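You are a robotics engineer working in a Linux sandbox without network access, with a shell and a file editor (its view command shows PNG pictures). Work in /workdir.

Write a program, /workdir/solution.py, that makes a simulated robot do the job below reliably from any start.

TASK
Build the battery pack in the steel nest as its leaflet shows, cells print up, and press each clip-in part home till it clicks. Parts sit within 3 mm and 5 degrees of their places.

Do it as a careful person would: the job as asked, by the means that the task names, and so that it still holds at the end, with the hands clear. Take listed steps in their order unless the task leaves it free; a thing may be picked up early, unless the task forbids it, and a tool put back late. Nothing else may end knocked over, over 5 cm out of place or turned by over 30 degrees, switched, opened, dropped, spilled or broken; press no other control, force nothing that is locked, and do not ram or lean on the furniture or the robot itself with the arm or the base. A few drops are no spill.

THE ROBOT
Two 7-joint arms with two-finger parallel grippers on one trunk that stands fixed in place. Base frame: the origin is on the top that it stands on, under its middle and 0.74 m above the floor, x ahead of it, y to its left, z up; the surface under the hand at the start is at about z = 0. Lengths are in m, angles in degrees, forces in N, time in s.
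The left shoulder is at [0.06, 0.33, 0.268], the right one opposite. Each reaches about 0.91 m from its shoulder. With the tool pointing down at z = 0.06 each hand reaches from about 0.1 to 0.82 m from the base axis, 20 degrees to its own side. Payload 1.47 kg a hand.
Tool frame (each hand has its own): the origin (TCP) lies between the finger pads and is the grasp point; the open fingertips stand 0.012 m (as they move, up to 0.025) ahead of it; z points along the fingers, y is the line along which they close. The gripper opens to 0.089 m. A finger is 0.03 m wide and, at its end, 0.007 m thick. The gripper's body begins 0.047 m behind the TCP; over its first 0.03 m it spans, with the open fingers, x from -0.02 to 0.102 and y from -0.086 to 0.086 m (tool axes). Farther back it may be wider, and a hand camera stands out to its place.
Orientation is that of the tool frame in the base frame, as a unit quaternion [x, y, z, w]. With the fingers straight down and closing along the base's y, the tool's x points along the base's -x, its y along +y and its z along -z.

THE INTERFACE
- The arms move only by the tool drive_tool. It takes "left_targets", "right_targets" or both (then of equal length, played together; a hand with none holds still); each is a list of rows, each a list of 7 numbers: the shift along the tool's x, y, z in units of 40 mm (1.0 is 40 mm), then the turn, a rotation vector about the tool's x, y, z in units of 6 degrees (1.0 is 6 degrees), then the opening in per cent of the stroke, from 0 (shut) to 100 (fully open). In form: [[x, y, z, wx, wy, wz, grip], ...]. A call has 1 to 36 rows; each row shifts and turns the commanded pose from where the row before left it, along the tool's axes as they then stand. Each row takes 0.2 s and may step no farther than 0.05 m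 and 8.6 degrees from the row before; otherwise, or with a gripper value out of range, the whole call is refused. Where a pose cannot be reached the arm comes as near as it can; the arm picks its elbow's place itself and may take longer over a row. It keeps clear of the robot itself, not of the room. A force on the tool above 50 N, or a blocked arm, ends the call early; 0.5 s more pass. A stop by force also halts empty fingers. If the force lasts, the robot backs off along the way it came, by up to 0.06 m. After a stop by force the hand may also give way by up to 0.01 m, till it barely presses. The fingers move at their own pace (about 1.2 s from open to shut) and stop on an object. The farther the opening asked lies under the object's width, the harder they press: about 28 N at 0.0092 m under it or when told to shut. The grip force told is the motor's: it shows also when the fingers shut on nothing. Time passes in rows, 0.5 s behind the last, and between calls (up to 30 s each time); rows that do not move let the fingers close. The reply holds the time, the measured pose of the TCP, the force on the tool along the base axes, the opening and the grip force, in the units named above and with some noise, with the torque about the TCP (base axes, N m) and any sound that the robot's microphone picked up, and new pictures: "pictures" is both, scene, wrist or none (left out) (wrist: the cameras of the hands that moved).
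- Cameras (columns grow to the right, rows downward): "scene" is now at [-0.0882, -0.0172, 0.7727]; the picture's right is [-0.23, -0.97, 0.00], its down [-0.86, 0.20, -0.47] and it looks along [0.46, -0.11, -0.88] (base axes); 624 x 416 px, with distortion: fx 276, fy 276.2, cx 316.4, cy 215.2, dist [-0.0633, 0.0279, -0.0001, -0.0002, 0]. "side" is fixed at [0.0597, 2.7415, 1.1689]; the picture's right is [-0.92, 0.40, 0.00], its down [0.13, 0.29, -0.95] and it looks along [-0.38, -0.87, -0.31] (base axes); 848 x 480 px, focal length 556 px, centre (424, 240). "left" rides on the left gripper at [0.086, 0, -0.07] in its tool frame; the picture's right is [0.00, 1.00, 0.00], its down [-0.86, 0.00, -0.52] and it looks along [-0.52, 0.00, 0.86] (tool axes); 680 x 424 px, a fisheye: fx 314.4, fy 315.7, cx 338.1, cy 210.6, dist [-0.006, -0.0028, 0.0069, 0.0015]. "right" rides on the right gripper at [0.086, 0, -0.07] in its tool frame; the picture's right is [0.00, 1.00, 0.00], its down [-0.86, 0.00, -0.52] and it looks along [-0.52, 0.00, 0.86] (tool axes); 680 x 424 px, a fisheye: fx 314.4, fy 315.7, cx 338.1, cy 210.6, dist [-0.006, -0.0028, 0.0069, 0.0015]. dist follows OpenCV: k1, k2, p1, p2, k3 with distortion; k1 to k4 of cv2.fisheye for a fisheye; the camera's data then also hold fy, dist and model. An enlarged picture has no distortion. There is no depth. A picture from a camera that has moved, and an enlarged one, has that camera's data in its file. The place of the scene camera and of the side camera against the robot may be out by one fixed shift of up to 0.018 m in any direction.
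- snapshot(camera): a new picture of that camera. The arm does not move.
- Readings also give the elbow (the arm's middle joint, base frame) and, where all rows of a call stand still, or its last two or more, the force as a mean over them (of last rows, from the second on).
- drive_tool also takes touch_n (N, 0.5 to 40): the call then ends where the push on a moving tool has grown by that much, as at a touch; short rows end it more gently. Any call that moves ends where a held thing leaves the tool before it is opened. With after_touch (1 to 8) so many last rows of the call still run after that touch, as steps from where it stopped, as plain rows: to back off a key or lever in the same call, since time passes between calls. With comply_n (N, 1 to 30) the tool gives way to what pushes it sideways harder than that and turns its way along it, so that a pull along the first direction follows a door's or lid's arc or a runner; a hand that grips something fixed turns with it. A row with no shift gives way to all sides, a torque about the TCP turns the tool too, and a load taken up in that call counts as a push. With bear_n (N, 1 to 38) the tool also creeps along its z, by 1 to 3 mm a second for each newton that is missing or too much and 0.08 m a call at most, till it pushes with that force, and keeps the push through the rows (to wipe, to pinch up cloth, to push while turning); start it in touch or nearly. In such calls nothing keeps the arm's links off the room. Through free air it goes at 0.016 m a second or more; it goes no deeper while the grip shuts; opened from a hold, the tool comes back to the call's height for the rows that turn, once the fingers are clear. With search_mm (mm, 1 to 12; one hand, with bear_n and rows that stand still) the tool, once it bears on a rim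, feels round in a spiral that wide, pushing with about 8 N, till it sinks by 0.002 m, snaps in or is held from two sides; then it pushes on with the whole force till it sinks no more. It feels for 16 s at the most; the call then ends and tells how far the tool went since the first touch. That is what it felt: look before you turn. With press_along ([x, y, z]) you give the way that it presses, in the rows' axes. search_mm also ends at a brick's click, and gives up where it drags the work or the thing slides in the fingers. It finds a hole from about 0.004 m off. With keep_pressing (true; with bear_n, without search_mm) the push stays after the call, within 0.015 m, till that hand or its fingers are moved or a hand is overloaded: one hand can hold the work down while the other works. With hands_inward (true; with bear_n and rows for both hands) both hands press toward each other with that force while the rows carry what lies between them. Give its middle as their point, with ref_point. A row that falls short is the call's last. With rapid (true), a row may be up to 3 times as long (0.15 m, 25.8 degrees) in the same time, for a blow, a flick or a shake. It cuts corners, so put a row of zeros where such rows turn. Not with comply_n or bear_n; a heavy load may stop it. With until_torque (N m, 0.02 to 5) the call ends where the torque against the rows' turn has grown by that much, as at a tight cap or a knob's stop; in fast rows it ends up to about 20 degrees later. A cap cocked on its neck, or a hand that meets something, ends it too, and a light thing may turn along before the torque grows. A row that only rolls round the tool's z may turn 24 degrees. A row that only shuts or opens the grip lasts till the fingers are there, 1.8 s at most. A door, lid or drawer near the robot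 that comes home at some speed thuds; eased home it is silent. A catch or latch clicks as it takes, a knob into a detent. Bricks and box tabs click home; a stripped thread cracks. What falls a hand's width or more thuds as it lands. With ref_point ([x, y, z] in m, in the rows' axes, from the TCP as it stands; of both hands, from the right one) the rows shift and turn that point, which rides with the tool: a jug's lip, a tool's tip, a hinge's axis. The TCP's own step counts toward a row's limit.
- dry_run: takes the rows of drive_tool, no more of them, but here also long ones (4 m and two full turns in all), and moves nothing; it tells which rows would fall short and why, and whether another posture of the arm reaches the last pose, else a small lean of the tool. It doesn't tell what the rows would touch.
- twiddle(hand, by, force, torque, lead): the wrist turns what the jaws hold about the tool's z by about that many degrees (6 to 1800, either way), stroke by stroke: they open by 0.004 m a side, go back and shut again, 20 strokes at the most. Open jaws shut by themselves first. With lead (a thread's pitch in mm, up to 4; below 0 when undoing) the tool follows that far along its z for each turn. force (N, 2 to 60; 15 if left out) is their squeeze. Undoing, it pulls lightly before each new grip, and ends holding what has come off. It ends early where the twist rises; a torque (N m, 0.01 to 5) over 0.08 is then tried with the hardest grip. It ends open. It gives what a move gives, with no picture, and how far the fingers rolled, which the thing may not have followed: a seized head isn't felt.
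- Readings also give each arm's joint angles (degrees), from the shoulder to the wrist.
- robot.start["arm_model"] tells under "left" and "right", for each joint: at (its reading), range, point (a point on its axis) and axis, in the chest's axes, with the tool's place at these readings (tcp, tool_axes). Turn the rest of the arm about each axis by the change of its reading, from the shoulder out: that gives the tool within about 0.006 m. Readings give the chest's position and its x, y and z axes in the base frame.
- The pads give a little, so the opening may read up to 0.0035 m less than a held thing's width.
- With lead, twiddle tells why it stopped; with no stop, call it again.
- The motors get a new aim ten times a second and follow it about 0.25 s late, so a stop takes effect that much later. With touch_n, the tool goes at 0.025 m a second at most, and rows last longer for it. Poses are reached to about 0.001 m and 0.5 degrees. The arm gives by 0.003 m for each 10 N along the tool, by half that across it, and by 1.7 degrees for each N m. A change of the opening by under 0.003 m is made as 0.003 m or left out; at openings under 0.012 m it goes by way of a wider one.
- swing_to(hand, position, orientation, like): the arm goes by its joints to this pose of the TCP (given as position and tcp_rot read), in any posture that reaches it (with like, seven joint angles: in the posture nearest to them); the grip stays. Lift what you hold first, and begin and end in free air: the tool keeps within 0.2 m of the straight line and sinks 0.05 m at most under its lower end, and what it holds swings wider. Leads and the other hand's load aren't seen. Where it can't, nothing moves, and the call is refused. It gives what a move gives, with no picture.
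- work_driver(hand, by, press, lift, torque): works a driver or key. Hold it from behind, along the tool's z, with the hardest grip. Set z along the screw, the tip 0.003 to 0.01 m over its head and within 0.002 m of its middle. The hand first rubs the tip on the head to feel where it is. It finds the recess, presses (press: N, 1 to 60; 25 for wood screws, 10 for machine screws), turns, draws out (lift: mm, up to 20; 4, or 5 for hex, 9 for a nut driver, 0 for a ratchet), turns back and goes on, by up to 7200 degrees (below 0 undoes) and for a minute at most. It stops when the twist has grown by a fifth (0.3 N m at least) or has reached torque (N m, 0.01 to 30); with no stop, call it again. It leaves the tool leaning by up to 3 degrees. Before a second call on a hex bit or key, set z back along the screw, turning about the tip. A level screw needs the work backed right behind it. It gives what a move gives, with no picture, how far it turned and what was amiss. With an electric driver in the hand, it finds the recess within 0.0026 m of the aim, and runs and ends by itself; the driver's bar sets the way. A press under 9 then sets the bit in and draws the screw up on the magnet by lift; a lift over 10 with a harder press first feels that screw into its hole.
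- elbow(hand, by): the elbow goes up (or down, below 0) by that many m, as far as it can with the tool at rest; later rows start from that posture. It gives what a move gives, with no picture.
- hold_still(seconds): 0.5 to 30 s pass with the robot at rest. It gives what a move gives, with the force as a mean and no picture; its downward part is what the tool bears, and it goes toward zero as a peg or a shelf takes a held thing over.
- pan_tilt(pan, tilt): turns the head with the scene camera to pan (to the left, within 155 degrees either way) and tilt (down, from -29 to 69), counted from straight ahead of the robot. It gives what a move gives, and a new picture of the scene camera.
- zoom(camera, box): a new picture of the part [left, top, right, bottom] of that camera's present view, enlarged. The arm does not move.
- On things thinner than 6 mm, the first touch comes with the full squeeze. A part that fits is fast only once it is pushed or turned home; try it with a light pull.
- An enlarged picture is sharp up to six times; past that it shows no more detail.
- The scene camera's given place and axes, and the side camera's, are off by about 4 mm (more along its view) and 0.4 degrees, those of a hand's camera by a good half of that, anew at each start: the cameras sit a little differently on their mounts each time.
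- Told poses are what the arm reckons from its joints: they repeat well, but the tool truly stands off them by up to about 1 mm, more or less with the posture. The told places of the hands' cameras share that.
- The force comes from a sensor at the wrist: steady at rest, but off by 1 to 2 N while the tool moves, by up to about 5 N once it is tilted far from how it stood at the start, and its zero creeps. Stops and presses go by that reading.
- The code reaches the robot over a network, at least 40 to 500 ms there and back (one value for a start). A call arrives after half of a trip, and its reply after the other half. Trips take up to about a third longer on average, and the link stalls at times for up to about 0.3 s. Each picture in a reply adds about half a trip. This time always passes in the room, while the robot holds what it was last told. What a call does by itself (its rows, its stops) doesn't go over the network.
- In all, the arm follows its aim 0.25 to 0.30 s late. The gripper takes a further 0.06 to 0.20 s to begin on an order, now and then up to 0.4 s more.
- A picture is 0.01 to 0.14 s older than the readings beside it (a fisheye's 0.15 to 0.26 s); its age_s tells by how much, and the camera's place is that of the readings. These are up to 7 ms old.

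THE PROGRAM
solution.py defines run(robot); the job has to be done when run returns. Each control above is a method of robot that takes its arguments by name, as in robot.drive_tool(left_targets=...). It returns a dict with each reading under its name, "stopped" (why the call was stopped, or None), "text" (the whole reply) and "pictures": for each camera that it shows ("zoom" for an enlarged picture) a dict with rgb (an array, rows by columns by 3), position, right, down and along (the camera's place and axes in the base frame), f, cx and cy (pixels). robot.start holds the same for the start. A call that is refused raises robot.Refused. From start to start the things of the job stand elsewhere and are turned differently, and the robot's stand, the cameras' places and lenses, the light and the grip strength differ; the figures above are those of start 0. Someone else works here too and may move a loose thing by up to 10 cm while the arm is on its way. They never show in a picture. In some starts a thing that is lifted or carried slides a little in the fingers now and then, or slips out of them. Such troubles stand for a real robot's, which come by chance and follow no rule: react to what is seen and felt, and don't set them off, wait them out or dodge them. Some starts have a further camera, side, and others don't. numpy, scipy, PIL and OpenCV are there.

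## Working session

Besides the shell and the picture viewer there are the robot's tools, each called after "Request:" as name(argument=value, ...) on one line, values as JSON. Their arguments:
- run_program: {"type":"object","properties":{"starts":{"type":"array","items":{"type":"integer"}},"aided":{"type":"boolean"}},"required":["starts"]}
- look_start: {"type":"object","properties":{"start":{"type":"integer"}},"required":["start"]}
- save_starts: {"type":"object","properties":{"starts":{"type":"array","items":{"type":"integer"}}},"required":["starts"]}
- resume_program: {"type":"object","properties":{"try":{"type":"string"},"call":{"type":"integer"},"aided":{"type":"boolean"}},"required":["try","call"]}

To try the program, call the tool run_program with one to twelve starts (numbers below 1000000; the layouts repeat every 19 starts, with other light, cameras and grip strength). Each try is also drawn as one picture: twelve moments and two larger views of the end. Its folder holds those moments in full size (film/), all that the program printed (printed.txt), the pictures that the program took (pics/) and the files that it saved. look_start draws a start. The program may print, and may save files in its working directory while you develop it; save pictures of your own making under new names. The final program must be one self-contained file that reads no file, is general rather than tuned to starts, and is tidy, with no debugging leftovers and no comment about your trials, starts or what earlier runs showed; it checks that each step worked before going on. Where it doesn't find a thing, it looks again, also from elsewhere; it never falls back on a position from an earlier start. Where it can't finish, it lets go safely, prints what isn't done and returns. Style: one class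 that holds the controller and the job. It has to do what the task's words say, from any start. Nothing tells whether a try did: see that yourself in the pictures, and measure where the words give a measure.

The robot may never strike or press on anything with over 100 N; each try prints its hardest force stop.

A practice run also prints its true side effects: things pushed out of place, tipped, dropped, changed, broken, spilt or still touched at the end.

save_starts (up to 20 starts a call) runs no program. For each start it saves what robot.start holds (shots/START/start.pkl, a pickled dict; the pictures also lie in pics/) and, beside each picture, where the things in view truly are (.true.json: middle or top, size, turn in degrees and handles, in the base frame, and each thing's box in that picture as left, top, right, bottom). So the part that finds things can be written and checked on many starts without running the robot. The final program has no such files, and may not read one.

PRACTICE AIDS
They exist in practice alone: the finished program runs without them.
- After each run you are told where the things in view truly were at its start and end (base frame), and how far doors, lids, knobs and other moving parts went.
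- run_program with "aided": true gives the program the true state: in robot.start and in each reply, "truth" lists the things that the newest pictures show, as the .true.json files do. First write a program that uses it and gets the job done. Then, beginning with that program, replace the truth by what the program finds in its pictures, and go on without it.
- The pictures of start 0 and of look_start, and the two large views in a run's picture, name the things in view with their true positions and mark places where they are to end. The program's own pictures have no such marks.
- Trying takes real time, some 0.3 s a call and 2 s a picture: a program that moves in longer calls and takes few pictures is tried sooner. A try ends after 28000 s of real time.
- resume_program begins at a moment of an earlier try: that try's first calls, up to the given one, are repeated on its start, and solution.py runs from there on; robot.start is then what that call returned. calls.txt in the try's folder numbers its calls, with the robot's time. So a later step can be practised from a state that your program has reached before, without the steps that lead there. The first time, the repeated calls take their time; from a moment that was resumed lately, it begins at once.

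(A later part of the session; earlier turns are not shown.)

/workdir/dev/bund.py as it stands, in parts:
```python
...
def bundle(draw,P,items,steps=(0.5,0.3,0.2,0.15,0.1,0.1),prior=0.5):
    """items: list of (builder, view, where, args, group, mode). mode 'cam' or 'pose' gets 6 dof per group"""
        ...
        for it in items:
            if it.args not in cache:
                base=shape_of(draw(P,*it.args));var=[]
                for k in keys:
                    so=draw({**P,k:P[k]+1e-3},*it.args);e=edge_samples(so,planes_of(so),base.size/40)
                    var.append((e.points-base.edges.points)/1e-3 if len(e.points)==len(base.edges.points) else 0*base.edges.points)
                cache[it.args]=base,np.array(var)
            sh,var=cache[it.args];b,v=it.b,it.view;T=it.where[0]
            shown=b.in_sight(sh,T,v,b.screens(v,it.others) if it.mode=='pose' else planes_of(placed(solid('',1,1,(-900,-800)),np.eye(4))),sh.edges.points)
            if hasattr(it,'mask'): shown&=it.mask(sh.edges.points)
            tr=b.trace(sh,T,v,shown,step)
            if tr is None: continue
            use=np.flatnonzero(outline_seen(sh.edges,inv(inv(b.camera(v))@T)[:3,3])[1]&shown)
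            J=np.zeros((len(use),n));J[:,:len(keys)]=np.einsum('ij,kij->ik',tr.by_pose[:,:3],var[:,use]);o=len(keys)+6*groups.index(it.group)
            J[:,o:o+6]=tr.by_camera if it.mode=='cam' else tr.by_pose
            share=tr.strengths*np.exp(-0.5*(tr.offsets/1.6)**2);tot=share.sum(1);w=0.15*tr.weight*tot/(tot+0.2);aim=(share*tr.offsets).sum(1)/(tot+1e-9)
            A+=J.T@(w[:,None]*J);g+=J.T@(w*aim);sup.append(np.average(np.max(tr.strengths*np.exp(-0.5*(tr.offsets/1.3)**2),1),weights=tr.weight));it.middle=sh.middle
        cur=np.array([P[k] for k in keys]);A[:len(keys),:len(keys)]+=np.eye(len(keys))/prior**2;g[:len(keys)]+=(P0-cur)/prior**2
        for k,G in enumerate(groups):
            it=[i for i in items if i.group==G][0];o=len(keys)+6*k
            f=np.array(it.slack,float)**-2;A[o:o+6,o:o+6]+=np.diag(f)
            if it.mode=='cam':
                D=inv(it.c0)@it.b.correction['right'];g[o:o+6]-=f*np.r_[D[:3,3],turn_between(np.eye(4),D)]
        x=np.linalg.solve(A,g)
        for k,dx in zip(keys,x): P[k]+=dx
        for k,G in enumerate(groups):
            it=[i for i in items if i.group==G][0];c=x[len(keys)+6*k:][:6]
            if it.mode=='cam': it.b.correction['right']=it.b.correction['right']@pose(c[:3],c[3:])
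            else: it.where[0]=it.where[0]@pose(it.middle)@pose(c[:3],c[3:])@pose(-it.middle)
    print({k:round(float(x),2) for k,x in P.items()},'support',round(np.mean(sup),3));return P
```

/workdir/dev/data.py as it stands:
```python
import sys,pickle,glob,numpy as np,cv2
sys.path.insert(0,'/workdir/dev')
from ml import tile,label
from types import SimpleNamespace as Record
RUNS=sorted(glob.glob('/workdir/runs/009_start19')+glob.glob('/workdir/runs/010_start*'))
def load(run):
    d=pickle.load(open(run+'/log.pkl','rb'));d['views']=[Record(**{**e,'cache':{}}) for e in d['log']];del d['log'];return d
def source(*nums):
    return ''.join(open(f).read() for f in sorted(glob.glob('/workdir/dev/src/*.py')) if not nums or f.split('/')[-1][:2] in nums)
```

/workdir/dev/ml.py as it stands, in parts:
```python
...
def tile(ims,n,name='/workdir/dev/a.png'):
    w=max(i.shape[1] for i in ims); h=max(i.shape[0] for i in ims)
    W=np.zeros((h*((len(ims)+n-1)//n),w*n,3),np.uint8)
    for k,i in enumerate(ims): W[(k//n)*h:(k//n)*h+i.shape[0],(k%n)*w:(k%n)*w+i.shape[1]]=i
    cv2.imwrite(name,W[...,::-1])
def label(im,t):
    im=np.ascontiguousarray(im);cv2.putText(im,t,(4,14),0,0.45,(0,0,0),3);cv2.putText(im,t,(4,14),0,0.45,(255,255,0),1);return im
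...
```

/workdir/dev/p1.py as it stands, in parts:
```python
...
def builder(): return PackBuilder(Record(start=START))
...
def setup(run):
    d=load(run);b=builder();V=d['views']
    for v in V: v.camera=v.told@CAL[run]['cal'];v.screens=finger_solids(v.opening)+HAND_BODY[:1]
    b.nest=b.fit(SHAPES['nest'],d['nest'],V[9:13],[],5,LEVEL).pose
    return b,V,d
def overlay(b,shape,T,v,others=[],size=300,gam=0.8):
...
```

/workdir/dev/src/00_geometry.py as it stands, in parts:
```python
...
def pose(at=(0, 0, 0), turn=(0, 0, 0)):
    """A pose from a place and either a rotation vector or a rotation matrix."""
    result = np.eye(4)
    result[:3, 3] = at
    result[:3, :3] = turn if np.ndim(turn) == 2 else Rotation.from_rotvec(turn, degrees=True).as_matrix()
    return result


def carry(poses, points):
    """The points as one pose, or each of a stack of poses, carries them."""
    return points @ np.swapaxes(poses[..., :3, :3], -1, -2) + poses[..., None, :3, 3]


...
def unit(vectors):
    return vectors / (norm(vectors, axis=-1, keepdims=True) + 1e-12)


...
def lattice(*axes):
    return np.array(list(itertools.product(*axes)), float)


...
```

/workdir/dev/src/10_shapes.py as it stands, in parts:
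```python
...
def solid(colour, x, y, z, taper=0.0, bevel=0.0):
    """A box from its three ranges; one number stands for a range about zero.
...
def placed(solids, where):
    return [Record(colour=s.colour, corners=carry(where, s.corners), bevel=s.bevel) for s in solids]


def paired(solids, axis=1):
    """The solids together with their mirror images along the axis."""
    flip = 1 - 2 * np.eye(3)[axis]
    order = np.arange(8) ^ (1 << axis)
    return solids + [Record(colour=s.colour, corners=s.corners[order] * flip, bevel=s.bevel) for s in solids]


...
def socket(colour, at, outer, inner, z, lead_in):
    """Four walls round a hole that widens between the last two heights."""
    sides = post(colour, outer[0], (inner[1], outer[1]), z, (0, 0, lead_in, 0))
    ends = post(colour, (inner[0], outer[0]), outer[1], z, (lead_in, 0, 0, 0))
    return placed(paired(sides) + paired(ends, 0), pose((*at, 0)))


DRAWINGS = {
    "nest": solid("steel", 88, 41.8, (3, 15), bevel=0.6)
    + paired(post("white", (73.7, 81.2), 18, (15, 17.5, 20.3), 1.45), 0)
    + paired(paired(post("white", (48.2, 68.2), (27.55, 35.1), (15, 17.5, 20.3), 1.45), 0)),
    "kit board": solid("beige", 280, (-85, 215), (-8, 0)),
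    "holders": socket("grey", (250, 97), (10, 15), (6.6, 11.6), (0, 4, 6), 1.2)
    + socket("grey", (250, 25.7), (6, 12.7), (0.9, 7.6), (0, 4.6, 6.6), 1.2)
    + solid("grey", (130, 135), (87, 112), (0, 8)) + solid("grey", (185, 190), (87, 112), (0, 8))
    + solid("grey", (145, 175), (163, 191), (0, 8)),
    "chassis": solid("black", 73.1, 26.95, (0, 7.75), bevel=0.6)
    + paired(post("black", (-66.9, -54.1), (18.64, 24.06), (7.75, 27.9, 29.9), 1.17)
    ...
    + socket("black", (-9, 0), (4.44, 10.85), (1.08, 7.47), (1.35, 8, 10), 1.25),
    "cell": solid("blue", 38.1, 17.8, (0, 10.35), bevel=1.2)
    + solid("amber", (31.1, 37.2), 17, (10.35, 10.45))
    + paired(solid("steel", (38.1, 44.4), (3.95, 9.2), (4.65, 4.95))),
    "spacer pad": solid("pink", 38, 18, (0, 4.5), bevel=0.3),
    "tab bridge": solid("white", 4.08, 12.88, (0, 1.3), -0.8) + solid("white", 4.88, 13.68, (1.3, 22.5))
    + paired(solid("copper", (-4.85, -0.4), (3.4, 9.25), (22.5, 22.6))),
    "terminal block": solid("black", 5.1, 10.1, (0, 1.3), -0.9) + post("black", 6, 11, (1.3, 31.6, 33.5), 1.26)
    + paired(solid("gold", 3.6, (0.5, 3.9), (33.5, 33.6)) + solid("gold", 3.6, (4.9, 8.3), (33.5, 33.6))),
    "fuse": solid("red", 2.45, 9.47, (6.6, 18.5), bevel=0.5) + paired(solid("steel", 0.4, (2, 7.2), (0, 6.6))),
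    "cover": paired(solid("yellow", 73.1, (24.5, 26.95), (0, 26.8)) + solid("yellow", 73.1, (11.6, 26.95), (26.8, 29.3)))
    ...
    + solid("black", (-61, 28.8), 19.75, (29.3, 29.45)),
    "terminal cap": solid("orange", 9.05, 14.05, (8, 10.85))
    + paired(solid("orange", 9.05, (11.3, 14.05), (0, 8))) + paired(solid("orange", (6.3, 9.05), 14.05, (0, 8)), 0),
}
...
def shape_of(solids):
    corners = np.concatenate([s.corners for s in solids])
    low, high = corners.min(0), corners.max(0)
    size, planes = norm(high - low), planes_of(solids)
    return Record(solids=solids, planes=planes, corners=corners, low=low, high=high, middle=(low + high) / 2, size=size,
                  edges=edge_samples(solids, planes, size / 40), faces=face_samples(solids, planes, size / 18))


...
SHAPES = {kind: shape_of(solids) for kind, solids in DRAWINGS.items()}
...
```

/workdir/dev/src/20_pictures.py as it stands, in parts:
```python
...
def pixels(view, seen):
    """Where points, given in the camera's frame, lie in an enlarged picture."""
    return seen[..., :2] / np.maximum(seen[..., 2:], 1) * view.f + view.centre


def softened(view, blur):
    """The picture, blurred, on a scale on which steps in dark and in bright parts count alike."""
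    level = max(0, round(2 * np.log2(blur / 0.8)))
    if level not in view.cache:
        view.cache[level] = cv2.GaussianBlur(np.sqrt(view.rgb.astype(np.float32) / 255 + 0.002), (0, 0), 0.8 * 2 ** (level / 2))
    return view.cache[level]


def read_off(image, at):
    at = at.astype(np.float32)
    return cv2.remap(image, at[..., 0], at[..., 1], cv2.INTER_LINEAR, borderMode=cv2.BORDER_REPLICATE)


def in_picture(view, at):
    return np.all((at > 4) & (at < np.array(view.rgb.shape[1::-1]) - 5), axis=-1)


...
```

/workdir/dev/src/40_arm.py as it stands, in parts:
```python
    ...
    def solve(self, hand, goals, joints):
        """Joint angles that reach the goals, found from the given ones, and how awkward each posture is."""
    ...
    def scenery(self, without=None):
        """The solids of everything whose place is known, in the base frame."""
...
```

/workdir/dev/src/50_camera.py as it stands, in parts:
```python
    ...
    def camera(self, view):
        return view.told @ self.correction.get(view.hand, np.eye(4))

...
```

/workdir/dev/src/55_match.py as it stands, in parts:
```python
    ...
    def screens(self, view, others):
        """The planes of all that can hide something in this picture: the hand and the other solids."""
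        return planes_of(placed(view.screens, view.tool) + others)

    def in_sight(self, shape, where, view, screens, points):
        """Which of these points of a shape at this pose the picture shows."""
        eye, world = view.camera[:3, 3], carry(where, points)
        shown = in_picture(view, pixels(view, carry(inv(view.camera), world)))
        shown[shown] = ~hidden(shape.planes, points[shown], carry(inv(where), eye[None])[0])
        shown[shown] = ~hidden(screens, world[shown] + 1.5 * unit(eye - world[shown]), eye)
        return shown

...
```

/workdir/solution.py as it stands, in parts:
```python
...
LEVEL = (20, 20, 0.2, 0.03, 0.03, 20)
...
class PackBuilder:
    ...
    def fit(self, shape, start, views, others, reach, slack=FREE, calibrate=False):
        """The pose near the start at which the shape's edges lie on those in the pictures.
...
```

View /workdir/dev/a.png

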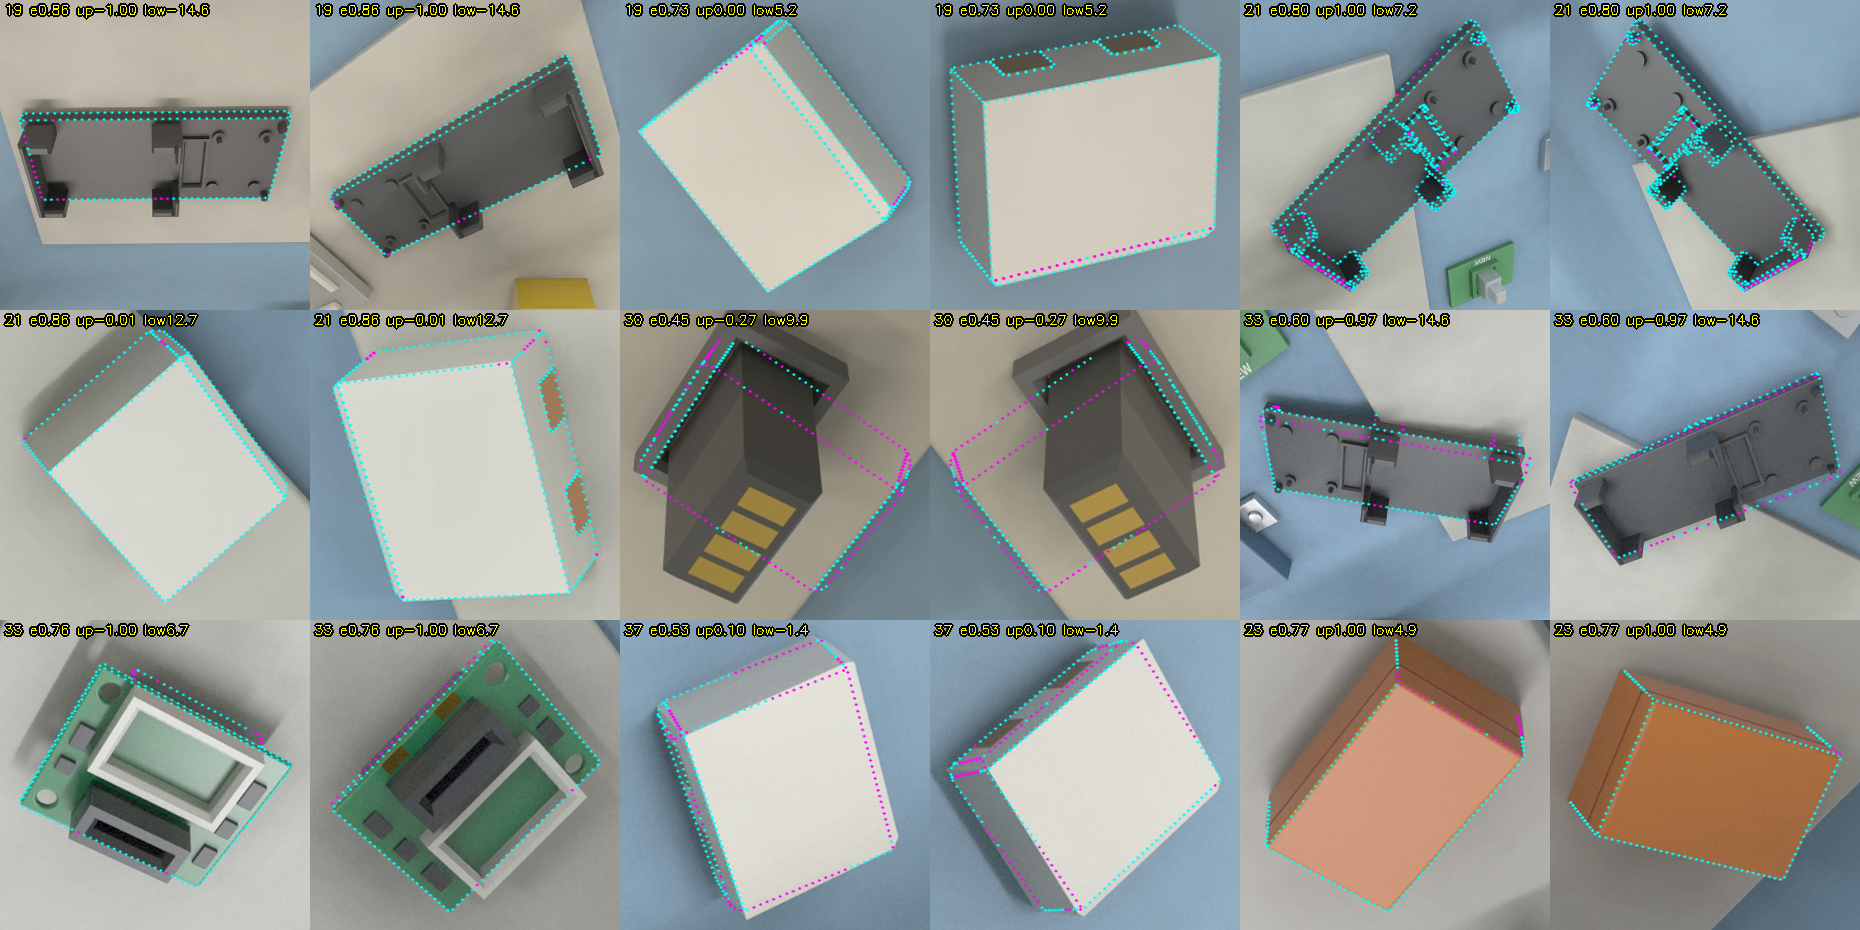

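```bash
cd /workdir/dev; python3 - <<'E'
s=open('bund.py').read()
s=s.replace("        x=np.linalg.solve(A,g)","""            elif getattr(it,'target',None) is not None:
                T=it.where[0];e=T[:3,:3].T@(it.target-carry(T,it.middle[None])[0]);A[o:o+3,o:o+3]+=np.eye(3)/1.2**2;g[o:o+3]+=e/1.2**2
        x=np.linalg.solve(A,g)""")
s=s.replace("b.camera(v)","v.camera").replace("sh.edges.points)\n            if hasattr","sh.edges.points);it.middle=sh.middle\n            if hasattr")
open('bund.py','w').write(s)
E
cat > p8.py <<'E'
from bund import *
res={**pickle.load(open('fits0.pkl','rb')),**pickle.load(open('fits1.pkl','rb'))}
ITEMS={}
for run in RUNS:
    b,V,d=setup(run)
    for i in range(13,33,2):
        kind=V[i].tag;sh=SHAPES[kind]
        ok=[(T,e,C) for T,e,C in res[run,i] if e>0.68 and norm(carry(T,sh.middle[None])[0]-V[i].target)<6.5 and (kind not in('chassis','protection board') or T[2,2]>0.8)]
        if not ok: continue
        T,e,C=ok[0]
        for k in (0,1):
            v=V[i+k];W=v.camera@inv(C[k])@T;v.cache={}
            ITEMS.setdefault(kind,[]).append(Record(view=v,where=[W],args=(),group=f'{run[-2:]}{i+k}',mode='pose',slack=(20,)*6,others=b.scenery(),target=v.target))
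pickle.dump(ITEMS,open('items.pkl','wb'))
for kind,items in ITEMS.items():
    b=builder()
    for it in items: it.b=b
    def draw(P): return [Record(colour=s.colour,bevel=s.bevel,corners=s.corners*(1+np.array([P['x'],P['y'],P['z']])/(SHAPES[kind].high-SHAPES[kind].low))) for s in DRAWINGS[kind]]
    print(kind,len(items),SHAPES[kind].high-SHAPES[kind].low,end=' ');st=max(0.1,SHAPES[kind].size/700)
    bundle(draw,dict(x=0,y=0,z=0),items,steps=(2*st,2*st,st,st),prior=1)
    print('    mean off',np.mean([it.where[0][:3,:3].T@(carry(it.where[0],it.middle[None])[0]-it.target) for it in items],0),np.mean([(carry(it.where[0],it.middle[None])[0]-it.target) for it in items],0))
    for it in items: it.view.cache={}
E
python3 p8.py
```

```text
chassis 20 [146.2  53.9  29.9] {'x': -0.29, 'y': -0.12, 'z': -0.03} support 0.741
    mean off [ 0.09  0.13 -0.46] [ 0.43  0.58 -0.47]
tab bridge 24 [ 9.76 27.36 22.6 ] {'x': 0.38, 'y': 0.68, 'z': 0.64} support 0.802
    mean off [ 0.14 -0.14  0.1 ] [ 0.49  0.4  -0.31]
cover 26 [146.2   53.9   29.45] {'x': -0.14, 'y': -0.03, 'z': 0.09} support 0.897
    mean off [-0.08  0.03 -0.25] [ 0.27  0.68 -0.24]
spacer pad 26 [76.  36.   4.5] {'x': -0.2, 'y': -0.09, 'z': -0.47} support 0.78
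    mean off [0.4  0.49 0.31] [ 0.37  0.62 -0.28]
cell 52 [82.5  35.6  10.45] {'x': -0.23, 'y': 0.25, 'z': -0.4} support 0.725
    mean off [-0.03  0.2  -0.01] [ 0.56  0.59 -0.23]
protection board 20 [33.9 40.8 10. ] {'x': 0.01, 'y': -0.08, 'z': -0.04} support 0.816
    mean off [-0.72  0.7  -0.51] [ 0.69  0.72 -0.51]
terminal cap 26 [18.1  28.1  10.85] {'x': -0.17, 'y': -0.13, 'z': -0.11} support 0.869
    mean off [ 0.19  0.17 -0.52] [ 0.43  0.7  -0.5 ]
terminal block 24 [12.  22.  33.6] {'x': 0.07, 'y': 0.05, 'z': 0.03} support 0.787
    mean off [0.06 0.25 0.13] [ 0.73  0.63 -0.33]
fuse 26 [ 4.9  18.94 18.5 ] {'x': -0.06, 'y': -0.01, 'z': -0.09} support 0.814
    mean off [-0.04  0.4  -0.33] [ 0.61  0.75 -0.33]
```

```bash
cd /workdir/dev; python3 - <<'E'
s=open('src/10_shapes.py').read()
s=s.replace('''"tab bridge": solid("white", 4.08, 12.88, (0, 1.3), -0.8) + solid("white", 4.88, 13.68, (1.3, 22.5))
    + paired(solid("copper", (-4.85, -0.4), (3.4, 9.25), (22.5, 22.6))),''','''"tab bridge": solid("white", 4.2, 13.2, (0, 1.3), -0.8) + solid("white", 5, 14, (1.3, 23.1))
    + paired(solid("copper", (-5, -0.4), (3.5, 9.5), (23.1, 23.2))),''')
open('src/10_shapes.py','w').write(s)
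E
cat > p9.py <<'E'
from bund import *
ITEMS=pickle.load(open('items.pkl','rb'));b=builder()
def go(kind,draw,P,prior=0.7):
    items=ITEMS[kind]
    for it in items: it.b=b
    print(kind,end=' ');st=max(0.1,SHAPES[kind].size/700)
    P=bundle(draw,P,items,steps=(3*st,2*st,2*st,st,st,st),prior=prior)
    for it in items: it.view.cache={}
    return shape_of(draw(P))
ims=[]
sh=go('tab bridge',lambda P:solid("white",P['x']-P['c'],P['y']-P['c'],(0,P['cz']),-P['c'])+solid("white",P['x'],P['y'],(P['cz'],P['z']))+paired(solid("copper",(P['a'],P['b']),(P['d'],P['e']),(P['z'],P['z']+.1))),dict(x=5,y=14,c=.8,cz=1.3,z=23.1,a=-4.95,b=-.4,d=3.5,e=9.5))
for it in ITEMS['tab bridge'][:24:3]: ims.append(overlay(b,sh,it.where[0],it.view,[],310,0.6))
sh=go('cell',lambda P:solid("blue",(P['x0'],P['x1']),P['y'],(0,P['z']),bevel=P['b'])+solid("amber",(P['a0'],P['a1']),P['ay'],(P['z'],P['z']+.1))+paired(solid("steel",(P['x1'],P['t']),(P['t0'],P['t1']),(P['tz'],P['tz']+.3))),dict(x0=-38,x1=38,y=17.9,z=10,b=1.2,a0=31,a1=37.1,ay=17,t=44.3,t0=4,t1=9.2,tz=4.5))
sh=go('spacer pad',lambda P:solid("pink",P['x'],P['y'],(0,P['z']),bevel=.3),dict(x=38,y=18,z=4))
sh=go('fuse',lambda P:solid("red",P['x'],P['y'],(P['b'],P['z']),bevel=0.5)+paired(solid("steel",P['t'],(P['y0'],P['y1']),(0,P['b']))),dict(x=2.45,y=9.47,b=6.6,z=18.5,t=.4,y0=2,y1=7.2))
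for it in ITEMS['terminal cap']:
    if it.group[:2]=='28': ims.append(overlay(b,SHAPES['terminal cap'],it.where[0],it.view,[],310,0.6))
for r,i in (('23',29),('23',27),('30',29),('30',21),('20',27),('20',31),('25',27),('27',29)):
    run=[x for x in RUNS if x[-2:]==r][0];bb,V,d=setup(run)
    for H in (DRAWINGS['holders'][:8],DRAWINGS['holders'][8:16]):
        s=shape_of(H)
        for v in V[13:]:
            c=pixels(v,carry(inv(v.camera)@bb.nest,s.corners))
            if in_picture(v,c).all() and len(ims)<18 and v.f>1200:
                m=bb.fit(s,bb.nest,[v],[],3,LEVEL);ims.append(label(overlay(bb,s,m.pose,m.views[0],[],310,0.5),r));break
tile(ims,6)
E
python3 p9.py
```

```text
tab bridge {'x': 5.13, 'y': 13.99, 'c': 1.12, 'cz': 1.16, 'z': 23.17, 'a': -5.13, 'b': -0.51, 'd': 3.49, 'e': 9.49} support 0.777
cell {'x0': -38.02, 'x1': 38.09, 'y': 17.92, 'z': 9.94, 'b': 1.2, 'a0': 31.23, 'a1': 37.2, 'ay': 16.94, 't': 44.32, 't0': 3.91, 't1': 9.06, 'tz': 4.94} support 0.764
spacer pad {'x': 37.9, 'y': 17.95, 'z': 4.03} support 0.782
fuse {'x': 2.42, 'y': 9.48, 'b': 6.61, 'z': 18.42, 't': 0.1, 'y0': 1.99, 'y1': 7.22} support 0.812
```

View /workdir/dev/a.png

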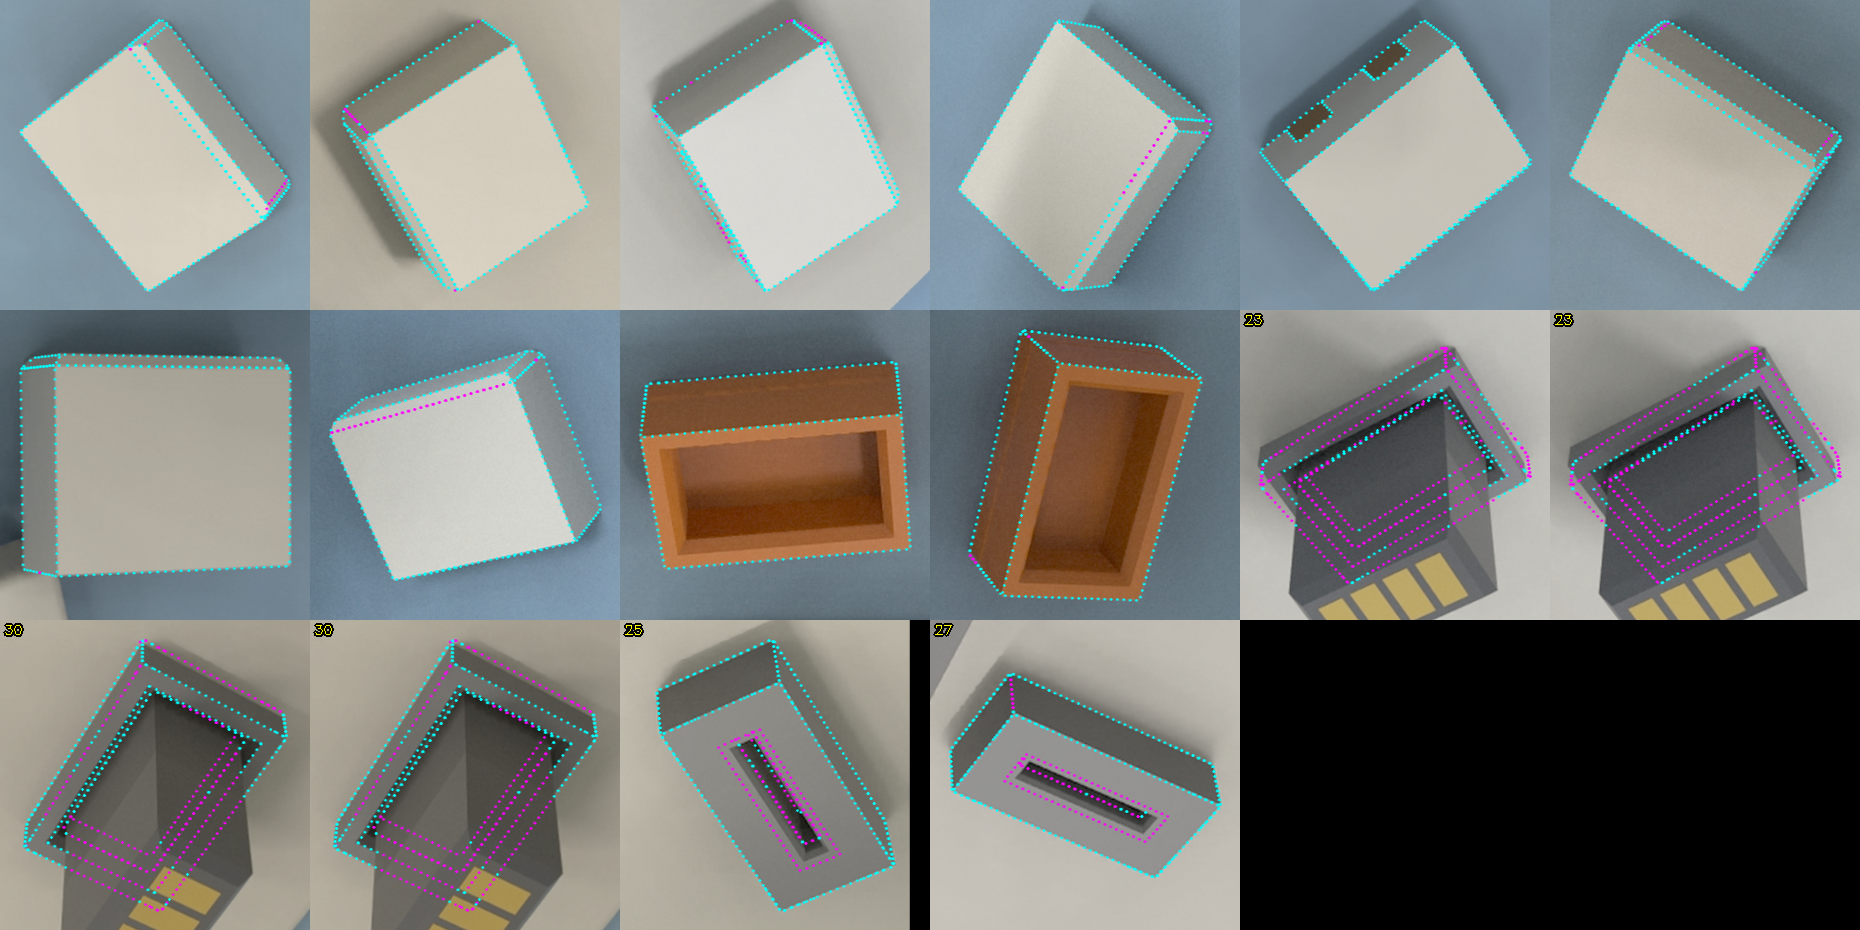

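```bash
cd /workdir/dev; cat > p9.py <<'E'
from bund import *
ITEMS=pickle.load(open('items.pkl','rb'));b=builder();ims=[]
def go(items,draw,P,prior=0.7,k=3):
    for it in items: it.b=b
    P=bundle(draw,P,items,steps=(.1*k,.1*k,.2,.2,.1,.1,.1),prior=prior);sh=shape_of(draw(P))
    for it in items[:3]: ims.append(overlay(b,sh,it.where[0],it.view,[],310,0.6))
cap=[it for it in ITEMS['terminal cap'] if it.group[:2]=='28']
for it in cap: it.where[0]=it.where[0]@pose((0,0,10.8),180*Y)
go(cap,lambda P:solid('orange',9,14,(P['d'],10.75))+placed(socket('orange',(0,0),(9,14),(P['x'],P['y']),(0,P['d']-P['l'],P['d']),P['c']),pose((0,0,P['d']),180*Y)),dict(d=8,x=6.2,y=11.2,l=1.5,c=1))
H=[[],[]];pos=[[],[]]
for run in RUNS:
    bb,V,d=setup(run)
    for h in (0,1):
        s=shape_of(DRAWINGS['holders'][8*h:8*h+8])
        for v in V[13:]:
            c=pixels(v,carry(inv(v.camera)@bb.nest,s.corners))
            if in_picture(v,c).all() and v.f>800:
                m=bb.fit(s,bb.nest,[v],[],3,LEVEL);v.cache={}
                if m.edges>0.5:
                    W=v.camera@inv(m.views[0].camera)@m.pose;H[h].append(Record(view=v,where=[W],args=(),group=f'{run}{len(H[h])}',mode='pose',slack=(2,2,.3,.1,.1,1),others=[],target=None,nest=bb.nest))
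print(len(H[0]),len(H[1]))
go(H[0],lambda P:socket("grey",(250,97),(P['X'],P['Y']),(P['x'],P['y']),(0,P['z']-P['l'],P['z']),P['c']),dict(X=10,Y=15,x=6.6,y=11.6,z=6.3,l=1,c=.6))
go(H[1],lambda P:socket("grey",(250,25.7),(P['X'],P['Y']),(P['x'],P['y']),(0,P['z']-P['l'],P['z']),P['c']),dict(X=6,Y=12.7,x=.9,y=7.6,z=6.6,l=1,c=.6))
for h in (0,1): a=np.array([carry(inv(it.nest)@it.where[0],np.array([[250,(97,25.7)[h],0]]))[0] for it in H[h]]);print(a.mean(0),a.std(0))
tile(ims,4)
E
python3 p9.py
```

```text
{'d': 7.22, 'x': 6.23, 'y': 11.23, 'l': 1.52, 'c': 0.96} support 0.903
2 12
{'X': 9.99, 'Y': 15.07, 'x': 6.96, 'y': 11.91, 'z': 5.02, 'l': 1.53, 'c': 0.97} support 0.899
{'X': 6.07, 'Y': 12.72, 'x': 0.91, 'y': 7.6, 'z': 6.21, 'l': 0.56, 'c': 0.34} support 0.877
[250.15  95.9   -0.01] [0.61 1.56 0.43]
[250.22  24.42  -0.92] [1.25 0.95 0.36]
```

View /workdir/dev/a.png

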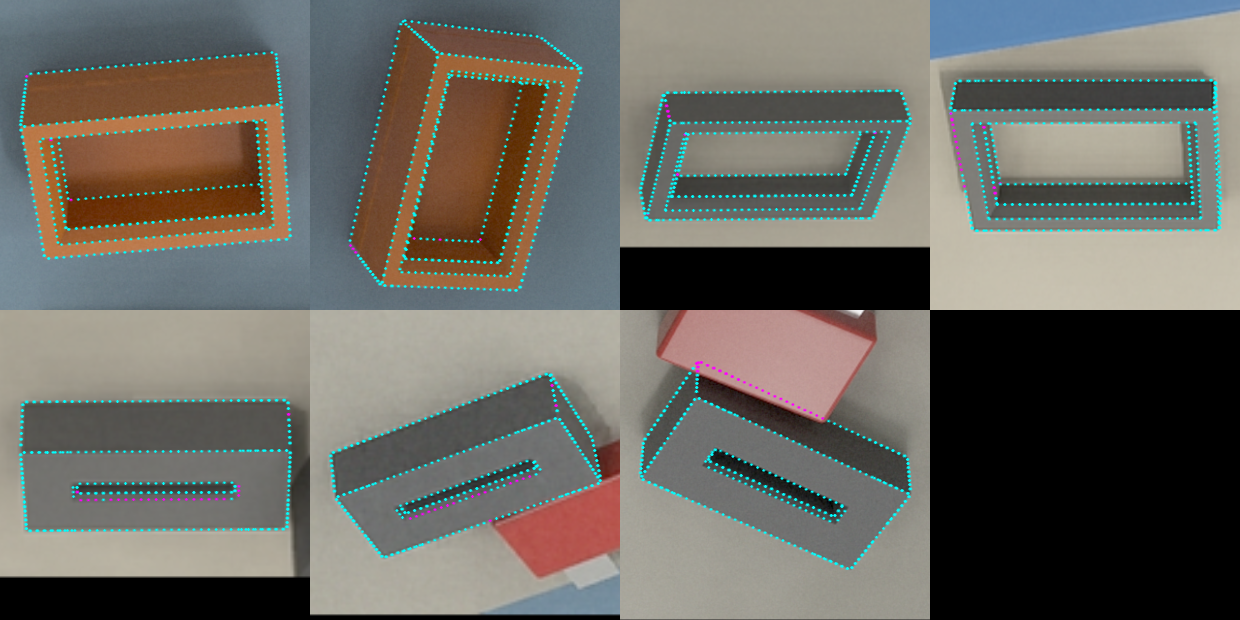

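```bash
cd /workdir/dev; python3 - <<'E'
s=open('src/10_shapes.py').read()
def rep(a,b):
    global s
    assert a in s,a
    s=s.replace(a,b)
rep('socket("grey", (250, 97), (10, 15), (6.6, 11.6), (0, 4, 6), 1.2)','socket("grey", (250, 96.5), (10, 15), (7, 12), (0, 3.5, 5), 1)')
rep('socket("grey", (250, 25.7), (6, 12.7), (0.9, 7.6), (0, 4.6, 6.6), 1.2)','socket("grey", (250, 25), (6, 12.7), (0.9, 7.6), (0, 5.5, 6.1), 0.35)')
rep('solid("black", 73.1, 26.95, (0, 7.75), bevel=0.6)','solid("black", 73, 26.95, (0, 7.75), bevel=0.6)')
rep('''solid("blue", 38.1, 17.8, (0, 10.35), bevel=1.2)
    + solid("amber", (31.1, 37.2), 17, (10.35, 10.45))
    + paired(solid("steel", (38.1, 44.4), (3.95, 9.2), (4.65, 4.95)))''','''solid("blue", 38, 17.95, (0, 10), bevel=1.2) + solid("amber", (31.2, 37.2), 17, (10, 10.1))
    + paired(solid("steel", (38, 44.3), (3.9, 9.1), (4.9, 5.2)))''')
rep('solid("pink", 38, 18, (0, 4.5), bevel=0.3)','solid("pink", 37.95, 18, (0, 4), bevel=0.3)')
rep('''solid("white", 4.2, 13.2, (0, 1.3), -0.8) + solid("white", 5, 14, (1.3, 23.1))
    + paired(solid("copper", (-5, -0.4), (3.5, 9.5), (23.1, 23.2)))''','''solid("white", 4, 12.9, (0, 1.2), -1.1) + solid("white", 5.1, 14, (1.2, 23.1))
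    + paired(solid("copper", (-5.1, -0.5), (3.5, 9.5), (23.1, 23.2)))''')
rep('solid("red", 2.45, 9.47, (6.6, 18.5), bevel=0.5) + paired(solid("steel", 0.4, (2, 7.2), (0, 6.6)))','solid("red", 2.45, 9.5, (6.6, 18.45), bevel=0.5) + paired(solid("steel", 0.3, (2, 7.2), (0, 6.6)))')
rep('''solid("orange", 9.05, 14.05, (8, 10.85))
    + paired(solid("orange", 9.05, (11.3, 14.05), (0, 8))) + paired(solid("orange", (6.3, 9.05), 14.05, (0, 8)), 0),''','''solid("orange", 9, 14, (7.2, 10.75))
    + placed(socket("orange", (0, 0), (9, 14), (6.23, 11.23), (0, 5.7, 7.2), 0.96), pose((0, 0, 7.2), 180 * Y)),''')
open('src/10_shapes.py','w').write(s)
E
cat > p10.py <<'E'
from p1 import *
ITEMS=pickle.load(open('items.pkl','rb'));b=builder();S={};W={}
def feats(t,w):
    t=t/w;mean=t.mean(-1);a=t[...,0]-(t[...,1]+t[...,2])/2;c=(t[...,1]-t[...,2])*0.866
    return np.c_[np.degrees(np.arctan2(c,a)),np.hypot(a,c)/t.max(-1),t.max(-1)]
def sample(b,sh,T,v,others):
    f=sh.faces;ic=inv(v.camera)@T;fa=np.sum(unit(inv(ic)[:3,3]-f.points)*f.normals,1);use=np.flatnonzero((fa>0.3)&b.in_sight(sh,T,v,b.screens(v,others),f.points))
    return read_off(softened(v,1.5),pixels(v,carry(ic,f.points[use]))[None])[0],f.colours[use],(f.normals[use]@T[:3,:3].T)[:,2]
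for run in RUNS:
    bb,V,d=setup(run);ws=[]
    for v in V[0:1]+V[3:13]:
        t,c,_=sample(bb,SHAPES['kit'],bb.nest,v,[]);ws.append(np.median(t[c=='beige'],0) if (c=='beige').sum()>8 else np.full(3,np.nan))
    w=W[run[-2:]]=np.nanmedian(ws,0);print(run[-2:],w,np.nanmin(ws,0)[1].round(2),np.nanmax(ws,0)[1].round(2),end=' | ')
    for v in V[3:13]:
        for sh in (SHAPES['kit'],SHAPES['holders']):
            t,c,up=sample(bb,sh,bb.nest,v,[])if sh is SHAPES['kit'] or v.tag=='tile' and in_picture(v,pixels(v,carry(inv(v.camera)@bb.nest,sh.corners))).all() else (np.zeros((0,3)),np.zeros(0,str),np.zeros(0))
            for k in set(c): S.setdefault(('kit',k),[]).append(feats(t[c==k],w))
        p=pixels(v,carry(inv(v.camera)@bb.nest,lattice(np.arange(-280,280,20),[-110,-150,235],[-8])));p=p[in_picture(v,p)]
        if len(p): S.setdefault(('kit','table'),[]).append(feats(read_off(softened(v,1.5),p[None])[0],w))
pickle.dump(W,open('white.pkl','wb'))
for kind,items in ITEMS.items():
    for it in items:
        if kind=='tab bridge' or kind=='terminal cap' or True:
            m=b.fit(SHAPES[kind],it.where[0],[it.view],it.others,1.5);t,c,up=sample(b,SHAPES[kind],m.pose,m.views[0],it.others);it.view.cache={}
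            for k in set(c):
                for nm,sel in (('',up>0.6),(' side',up<=0.6)):
                    if ((c==k)&sel).any(): S.setdefault((kind,k+nm),[]).append(feats(t[(c==k)&sel],W[it.group[:2]]))
print()
for k,a in sorted(S.items()):
    a=np.vstack(a);h=np.degrees(np.angle(np.exp(1j*np.radians(a[:,0])).mean()));a[:,0]=(a[:,0]-h+180)%360-180+h;q=np.percentile(a,[4,25,50,75,96],axis=0)
    print(f'{k[0][-6:]:6} {k[1]:12} hue',q[:,0].round(),'sat',q[:,1],'val',q[:,2])
E
python3 p10.py
```

```text
19 [0.78 0.75 0.7 ] 0.7 0.82 | 20 [0.75 0.72 0.67] 0.68 0.79 | 21 [0.78 0.78 0.75] 0.71 0.81 | 23 [0.74 0.73 0.71] 0.63 0.78 | 24 [0.76 0.74 0.7 ] 0.65 0.78 | 25 [0.78 0.75 0.71] 0.67 0.82 | 27 [0.76 0.73 0.69] 0.65 0.76 | 28 [0.8  0.78 0.71] 0.64 0.8 | 30 [0.75 0.72 0.66] 0.63 0.77 | 31 [0.81 0.79 0.74] 0.71 0.83 | 33 [0.79 0.78 0.75] 0.68 0.8 | 36 [0.82 0.79 0.76] 0.7 0.84 | 37 [0.75 0.75 0.72] 0.64 0.84 | 
cell   amber        hue [26. 39. 41. 42. 44.] sat [0.11 0.38 0.44 0.47 0.5 ] val [0.84 0.95 1.02 1.07 1.19]
cell   blue         hue [-147. -146. -145. -143. -139.] sat [0.14 0.31 0.38 0.41 0.43] val [0.88 0.99 1.06 1.11 1.19]
cell   blue side    hue [-149. -146. -144. -142. -140.] sat [0.22 0.28 0.31 0.42 0.45] val [0.63 0.7  0.74 0.8  0.89]
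cell   steel        hue [-316. -310. -147. -139. -127.] sat [0.03 0.05 0.06 0.08 0.1 ] val [0.76 0.88 0.97 1.09 1.34]
hassis black        hue [-146. -139. -136. -133. -129.] sat [0.05 0.06 0.06 0.07 0.08] val [0.46 0.56 0.63 0.68 0.77]
hassis black side   hue [-165. -145. -140. -136. -127.] sat [0.01 0.05 0.06 0.08 0.16] val [0.31 0.43 0.49 0.55 0.63]
cover  black        hue [-150. -140. -135. -132. -127.] sat [0.03 0.04 0.05 0.06 0.07] val [0.49 0.56 0.62 0.69 0.82]
cover  yellow       hue [47. 50. 51. 51. 52.] sat [0.28 0.4  0.46 0.49 0.51] val [0.99 1.07 1.12 1.15 1.19]
cover  yellow side  hue [47. 48. 49. 50. 51.] sat [0.3  0.38 0.42 0.45 0.51] val [0.61 0.82 0.88 0.95 1.05]
fuse   red          hue [-7. -1.  0.  1.  2.] sat [0.16 0.42 0.46 0.47 0.5 ] val [0.83 0.91 0.96 1.03 1.15]
fuse   red side     hue [-17.  -9.   1.   3.   6.] sat [0.24 0.33 0.37 0.42 0.5 ] val [0.54 0.62 0.67 0.74 0.91]
fuse   steel        hue [-156. -144. -138. -133.  -36.] sat [0.03 0.04 0.05 0.07 0.08] val [0.86 0.94 1.01 1.18 1.42]
kit    beige        hue [ 45.  98. 192. 218. 246.] sat [0.   0.01 0.01 0.02 0.35] val [0.62 0.91 1.   1.05 1.12]
kit    grey         hue [-211. -147. -140. -137. -128.] sat [0.01 0.03 0.05 0.06 0.14] val [0.54 0.71 0.76 0.8  0.87]
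kit    steel        hue [-269. -149. -141. -136. -129.] sat [0.01 0.03 0.05 0.05 0.08] val [0.7  0.89 0.98 1.16 1.42]
kit    table        hue [-153. -150. -149. -148. -143.] sat [0.07 0.22 0.22 0.23 0.24] val [0.67 0.93 1.   1.05 1.1 ]
kit    white        hue [-278. -158. -143. -136. -127.] sat [0.   0.01 0.02 0.03 0.05] val [0.77 0.91 1.01 1.1  1.22]
 board black        hue [-159. -145. -138. -133. -126.] sat [0.02 0.04 0.05 0.06 0.07] val [0.5  0.53 0.59 0.7  0.77]
 board black side   hue [ 49. 138. 155. 217. 244.] sat [0.03 0.05 0.07 0.14 0.25] val [0.2  0.38 0.42 0.47 0.52]
 board green        hue [ 97. 146. 148. 150. 214.] sat [0.04 0.17 0.25 0.3  0.37] val [0.51 0.65 0.72 0.79 0.91]
 board green side   hue [131. 140. 143. 145. 148.] sat [0.15 0.17 0.21 0.26 0.31] val [0.57 0.62 0.67 0.71 0.82]
 board white        hue [-258. -184. -152. -140. -130.] sat [0.   0.01 0.02 0.02 0.03] val [0.92 1.01 1.07 1.13 1.17]
 board white side   hue [ 56. 101. 123. 148. 202.] sat [0.01 0.02 0.03 0.04 0.07] val [0.58 0.7  0.8  0.89 1.05]
er pad pink         hue [-28. -24. -22. -21. -14.] sat [0.14 0.14 0.14 0.15 0.15] val [1.   1.07 1.11 1.15 1.2 ]
er pad pink side    hue [-24. -17. -12.  -4.  27.] sat [0.02 0.1  0.13 0.16 0.18] val [0.66 0.75 0.82 0.87 0.96]
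bridge copper side  hue [-144.   27.   31.   34.   36.] sat [0.07 0.09 0.17 0.23 0.34] val [0.49 0.52 0.54 0.78 1.01]
bridge white        hue [-280. -165. -146. -139. -129.] sat [0.   0.01 0.02 0.02 0.04] val [0.87 0.97 1.09 1.13 1.21]
bridge white side   hue [-300. -275. -149. -146. -140.] sat [0.01 0.02 0.05 0.08 0.13] val [0.66 0.73 0.78 0.88 0.98]
 block black        hue [-156. -144. -138. -135. -130.] sat [0.03 0.05 0.06 0.07 0.08] val [0.51 0.54 0.6  0.66 0.77]
 block black side   hue [-258. -154. -147. -141. -123.] sat [0.01 0.03 0.04 0.09 0.19] val [0.37 0.42 0.46 0.49 0.56]
 block gold         hue [47. 47. 47. 47. 48.] sat [0.38 0.39 0.39 0.4  0.4 ] val [0.9  0.91 0.95 1.01 1.02]
 block gold side    hue [ 44.  44.  46.  48. 155.] sat [0.02 0.29 0.3  0.36 0.43] val [0.53 0.73 0.79 0.84 0.88]
al cap orange       hue [19. 24. 26. 27. 29.] sat [0.33 0.41 0.44 0.47 0.5 ] val [0.75 0.95 1.04 1.09 1.14]
al cap orange side  hue [ 4. 20. 24. 26. 29.] sat [0.18 0.32 0.39 0.43 0.49] val [0.6  0.69 0.77 0.84 1.  ]
```

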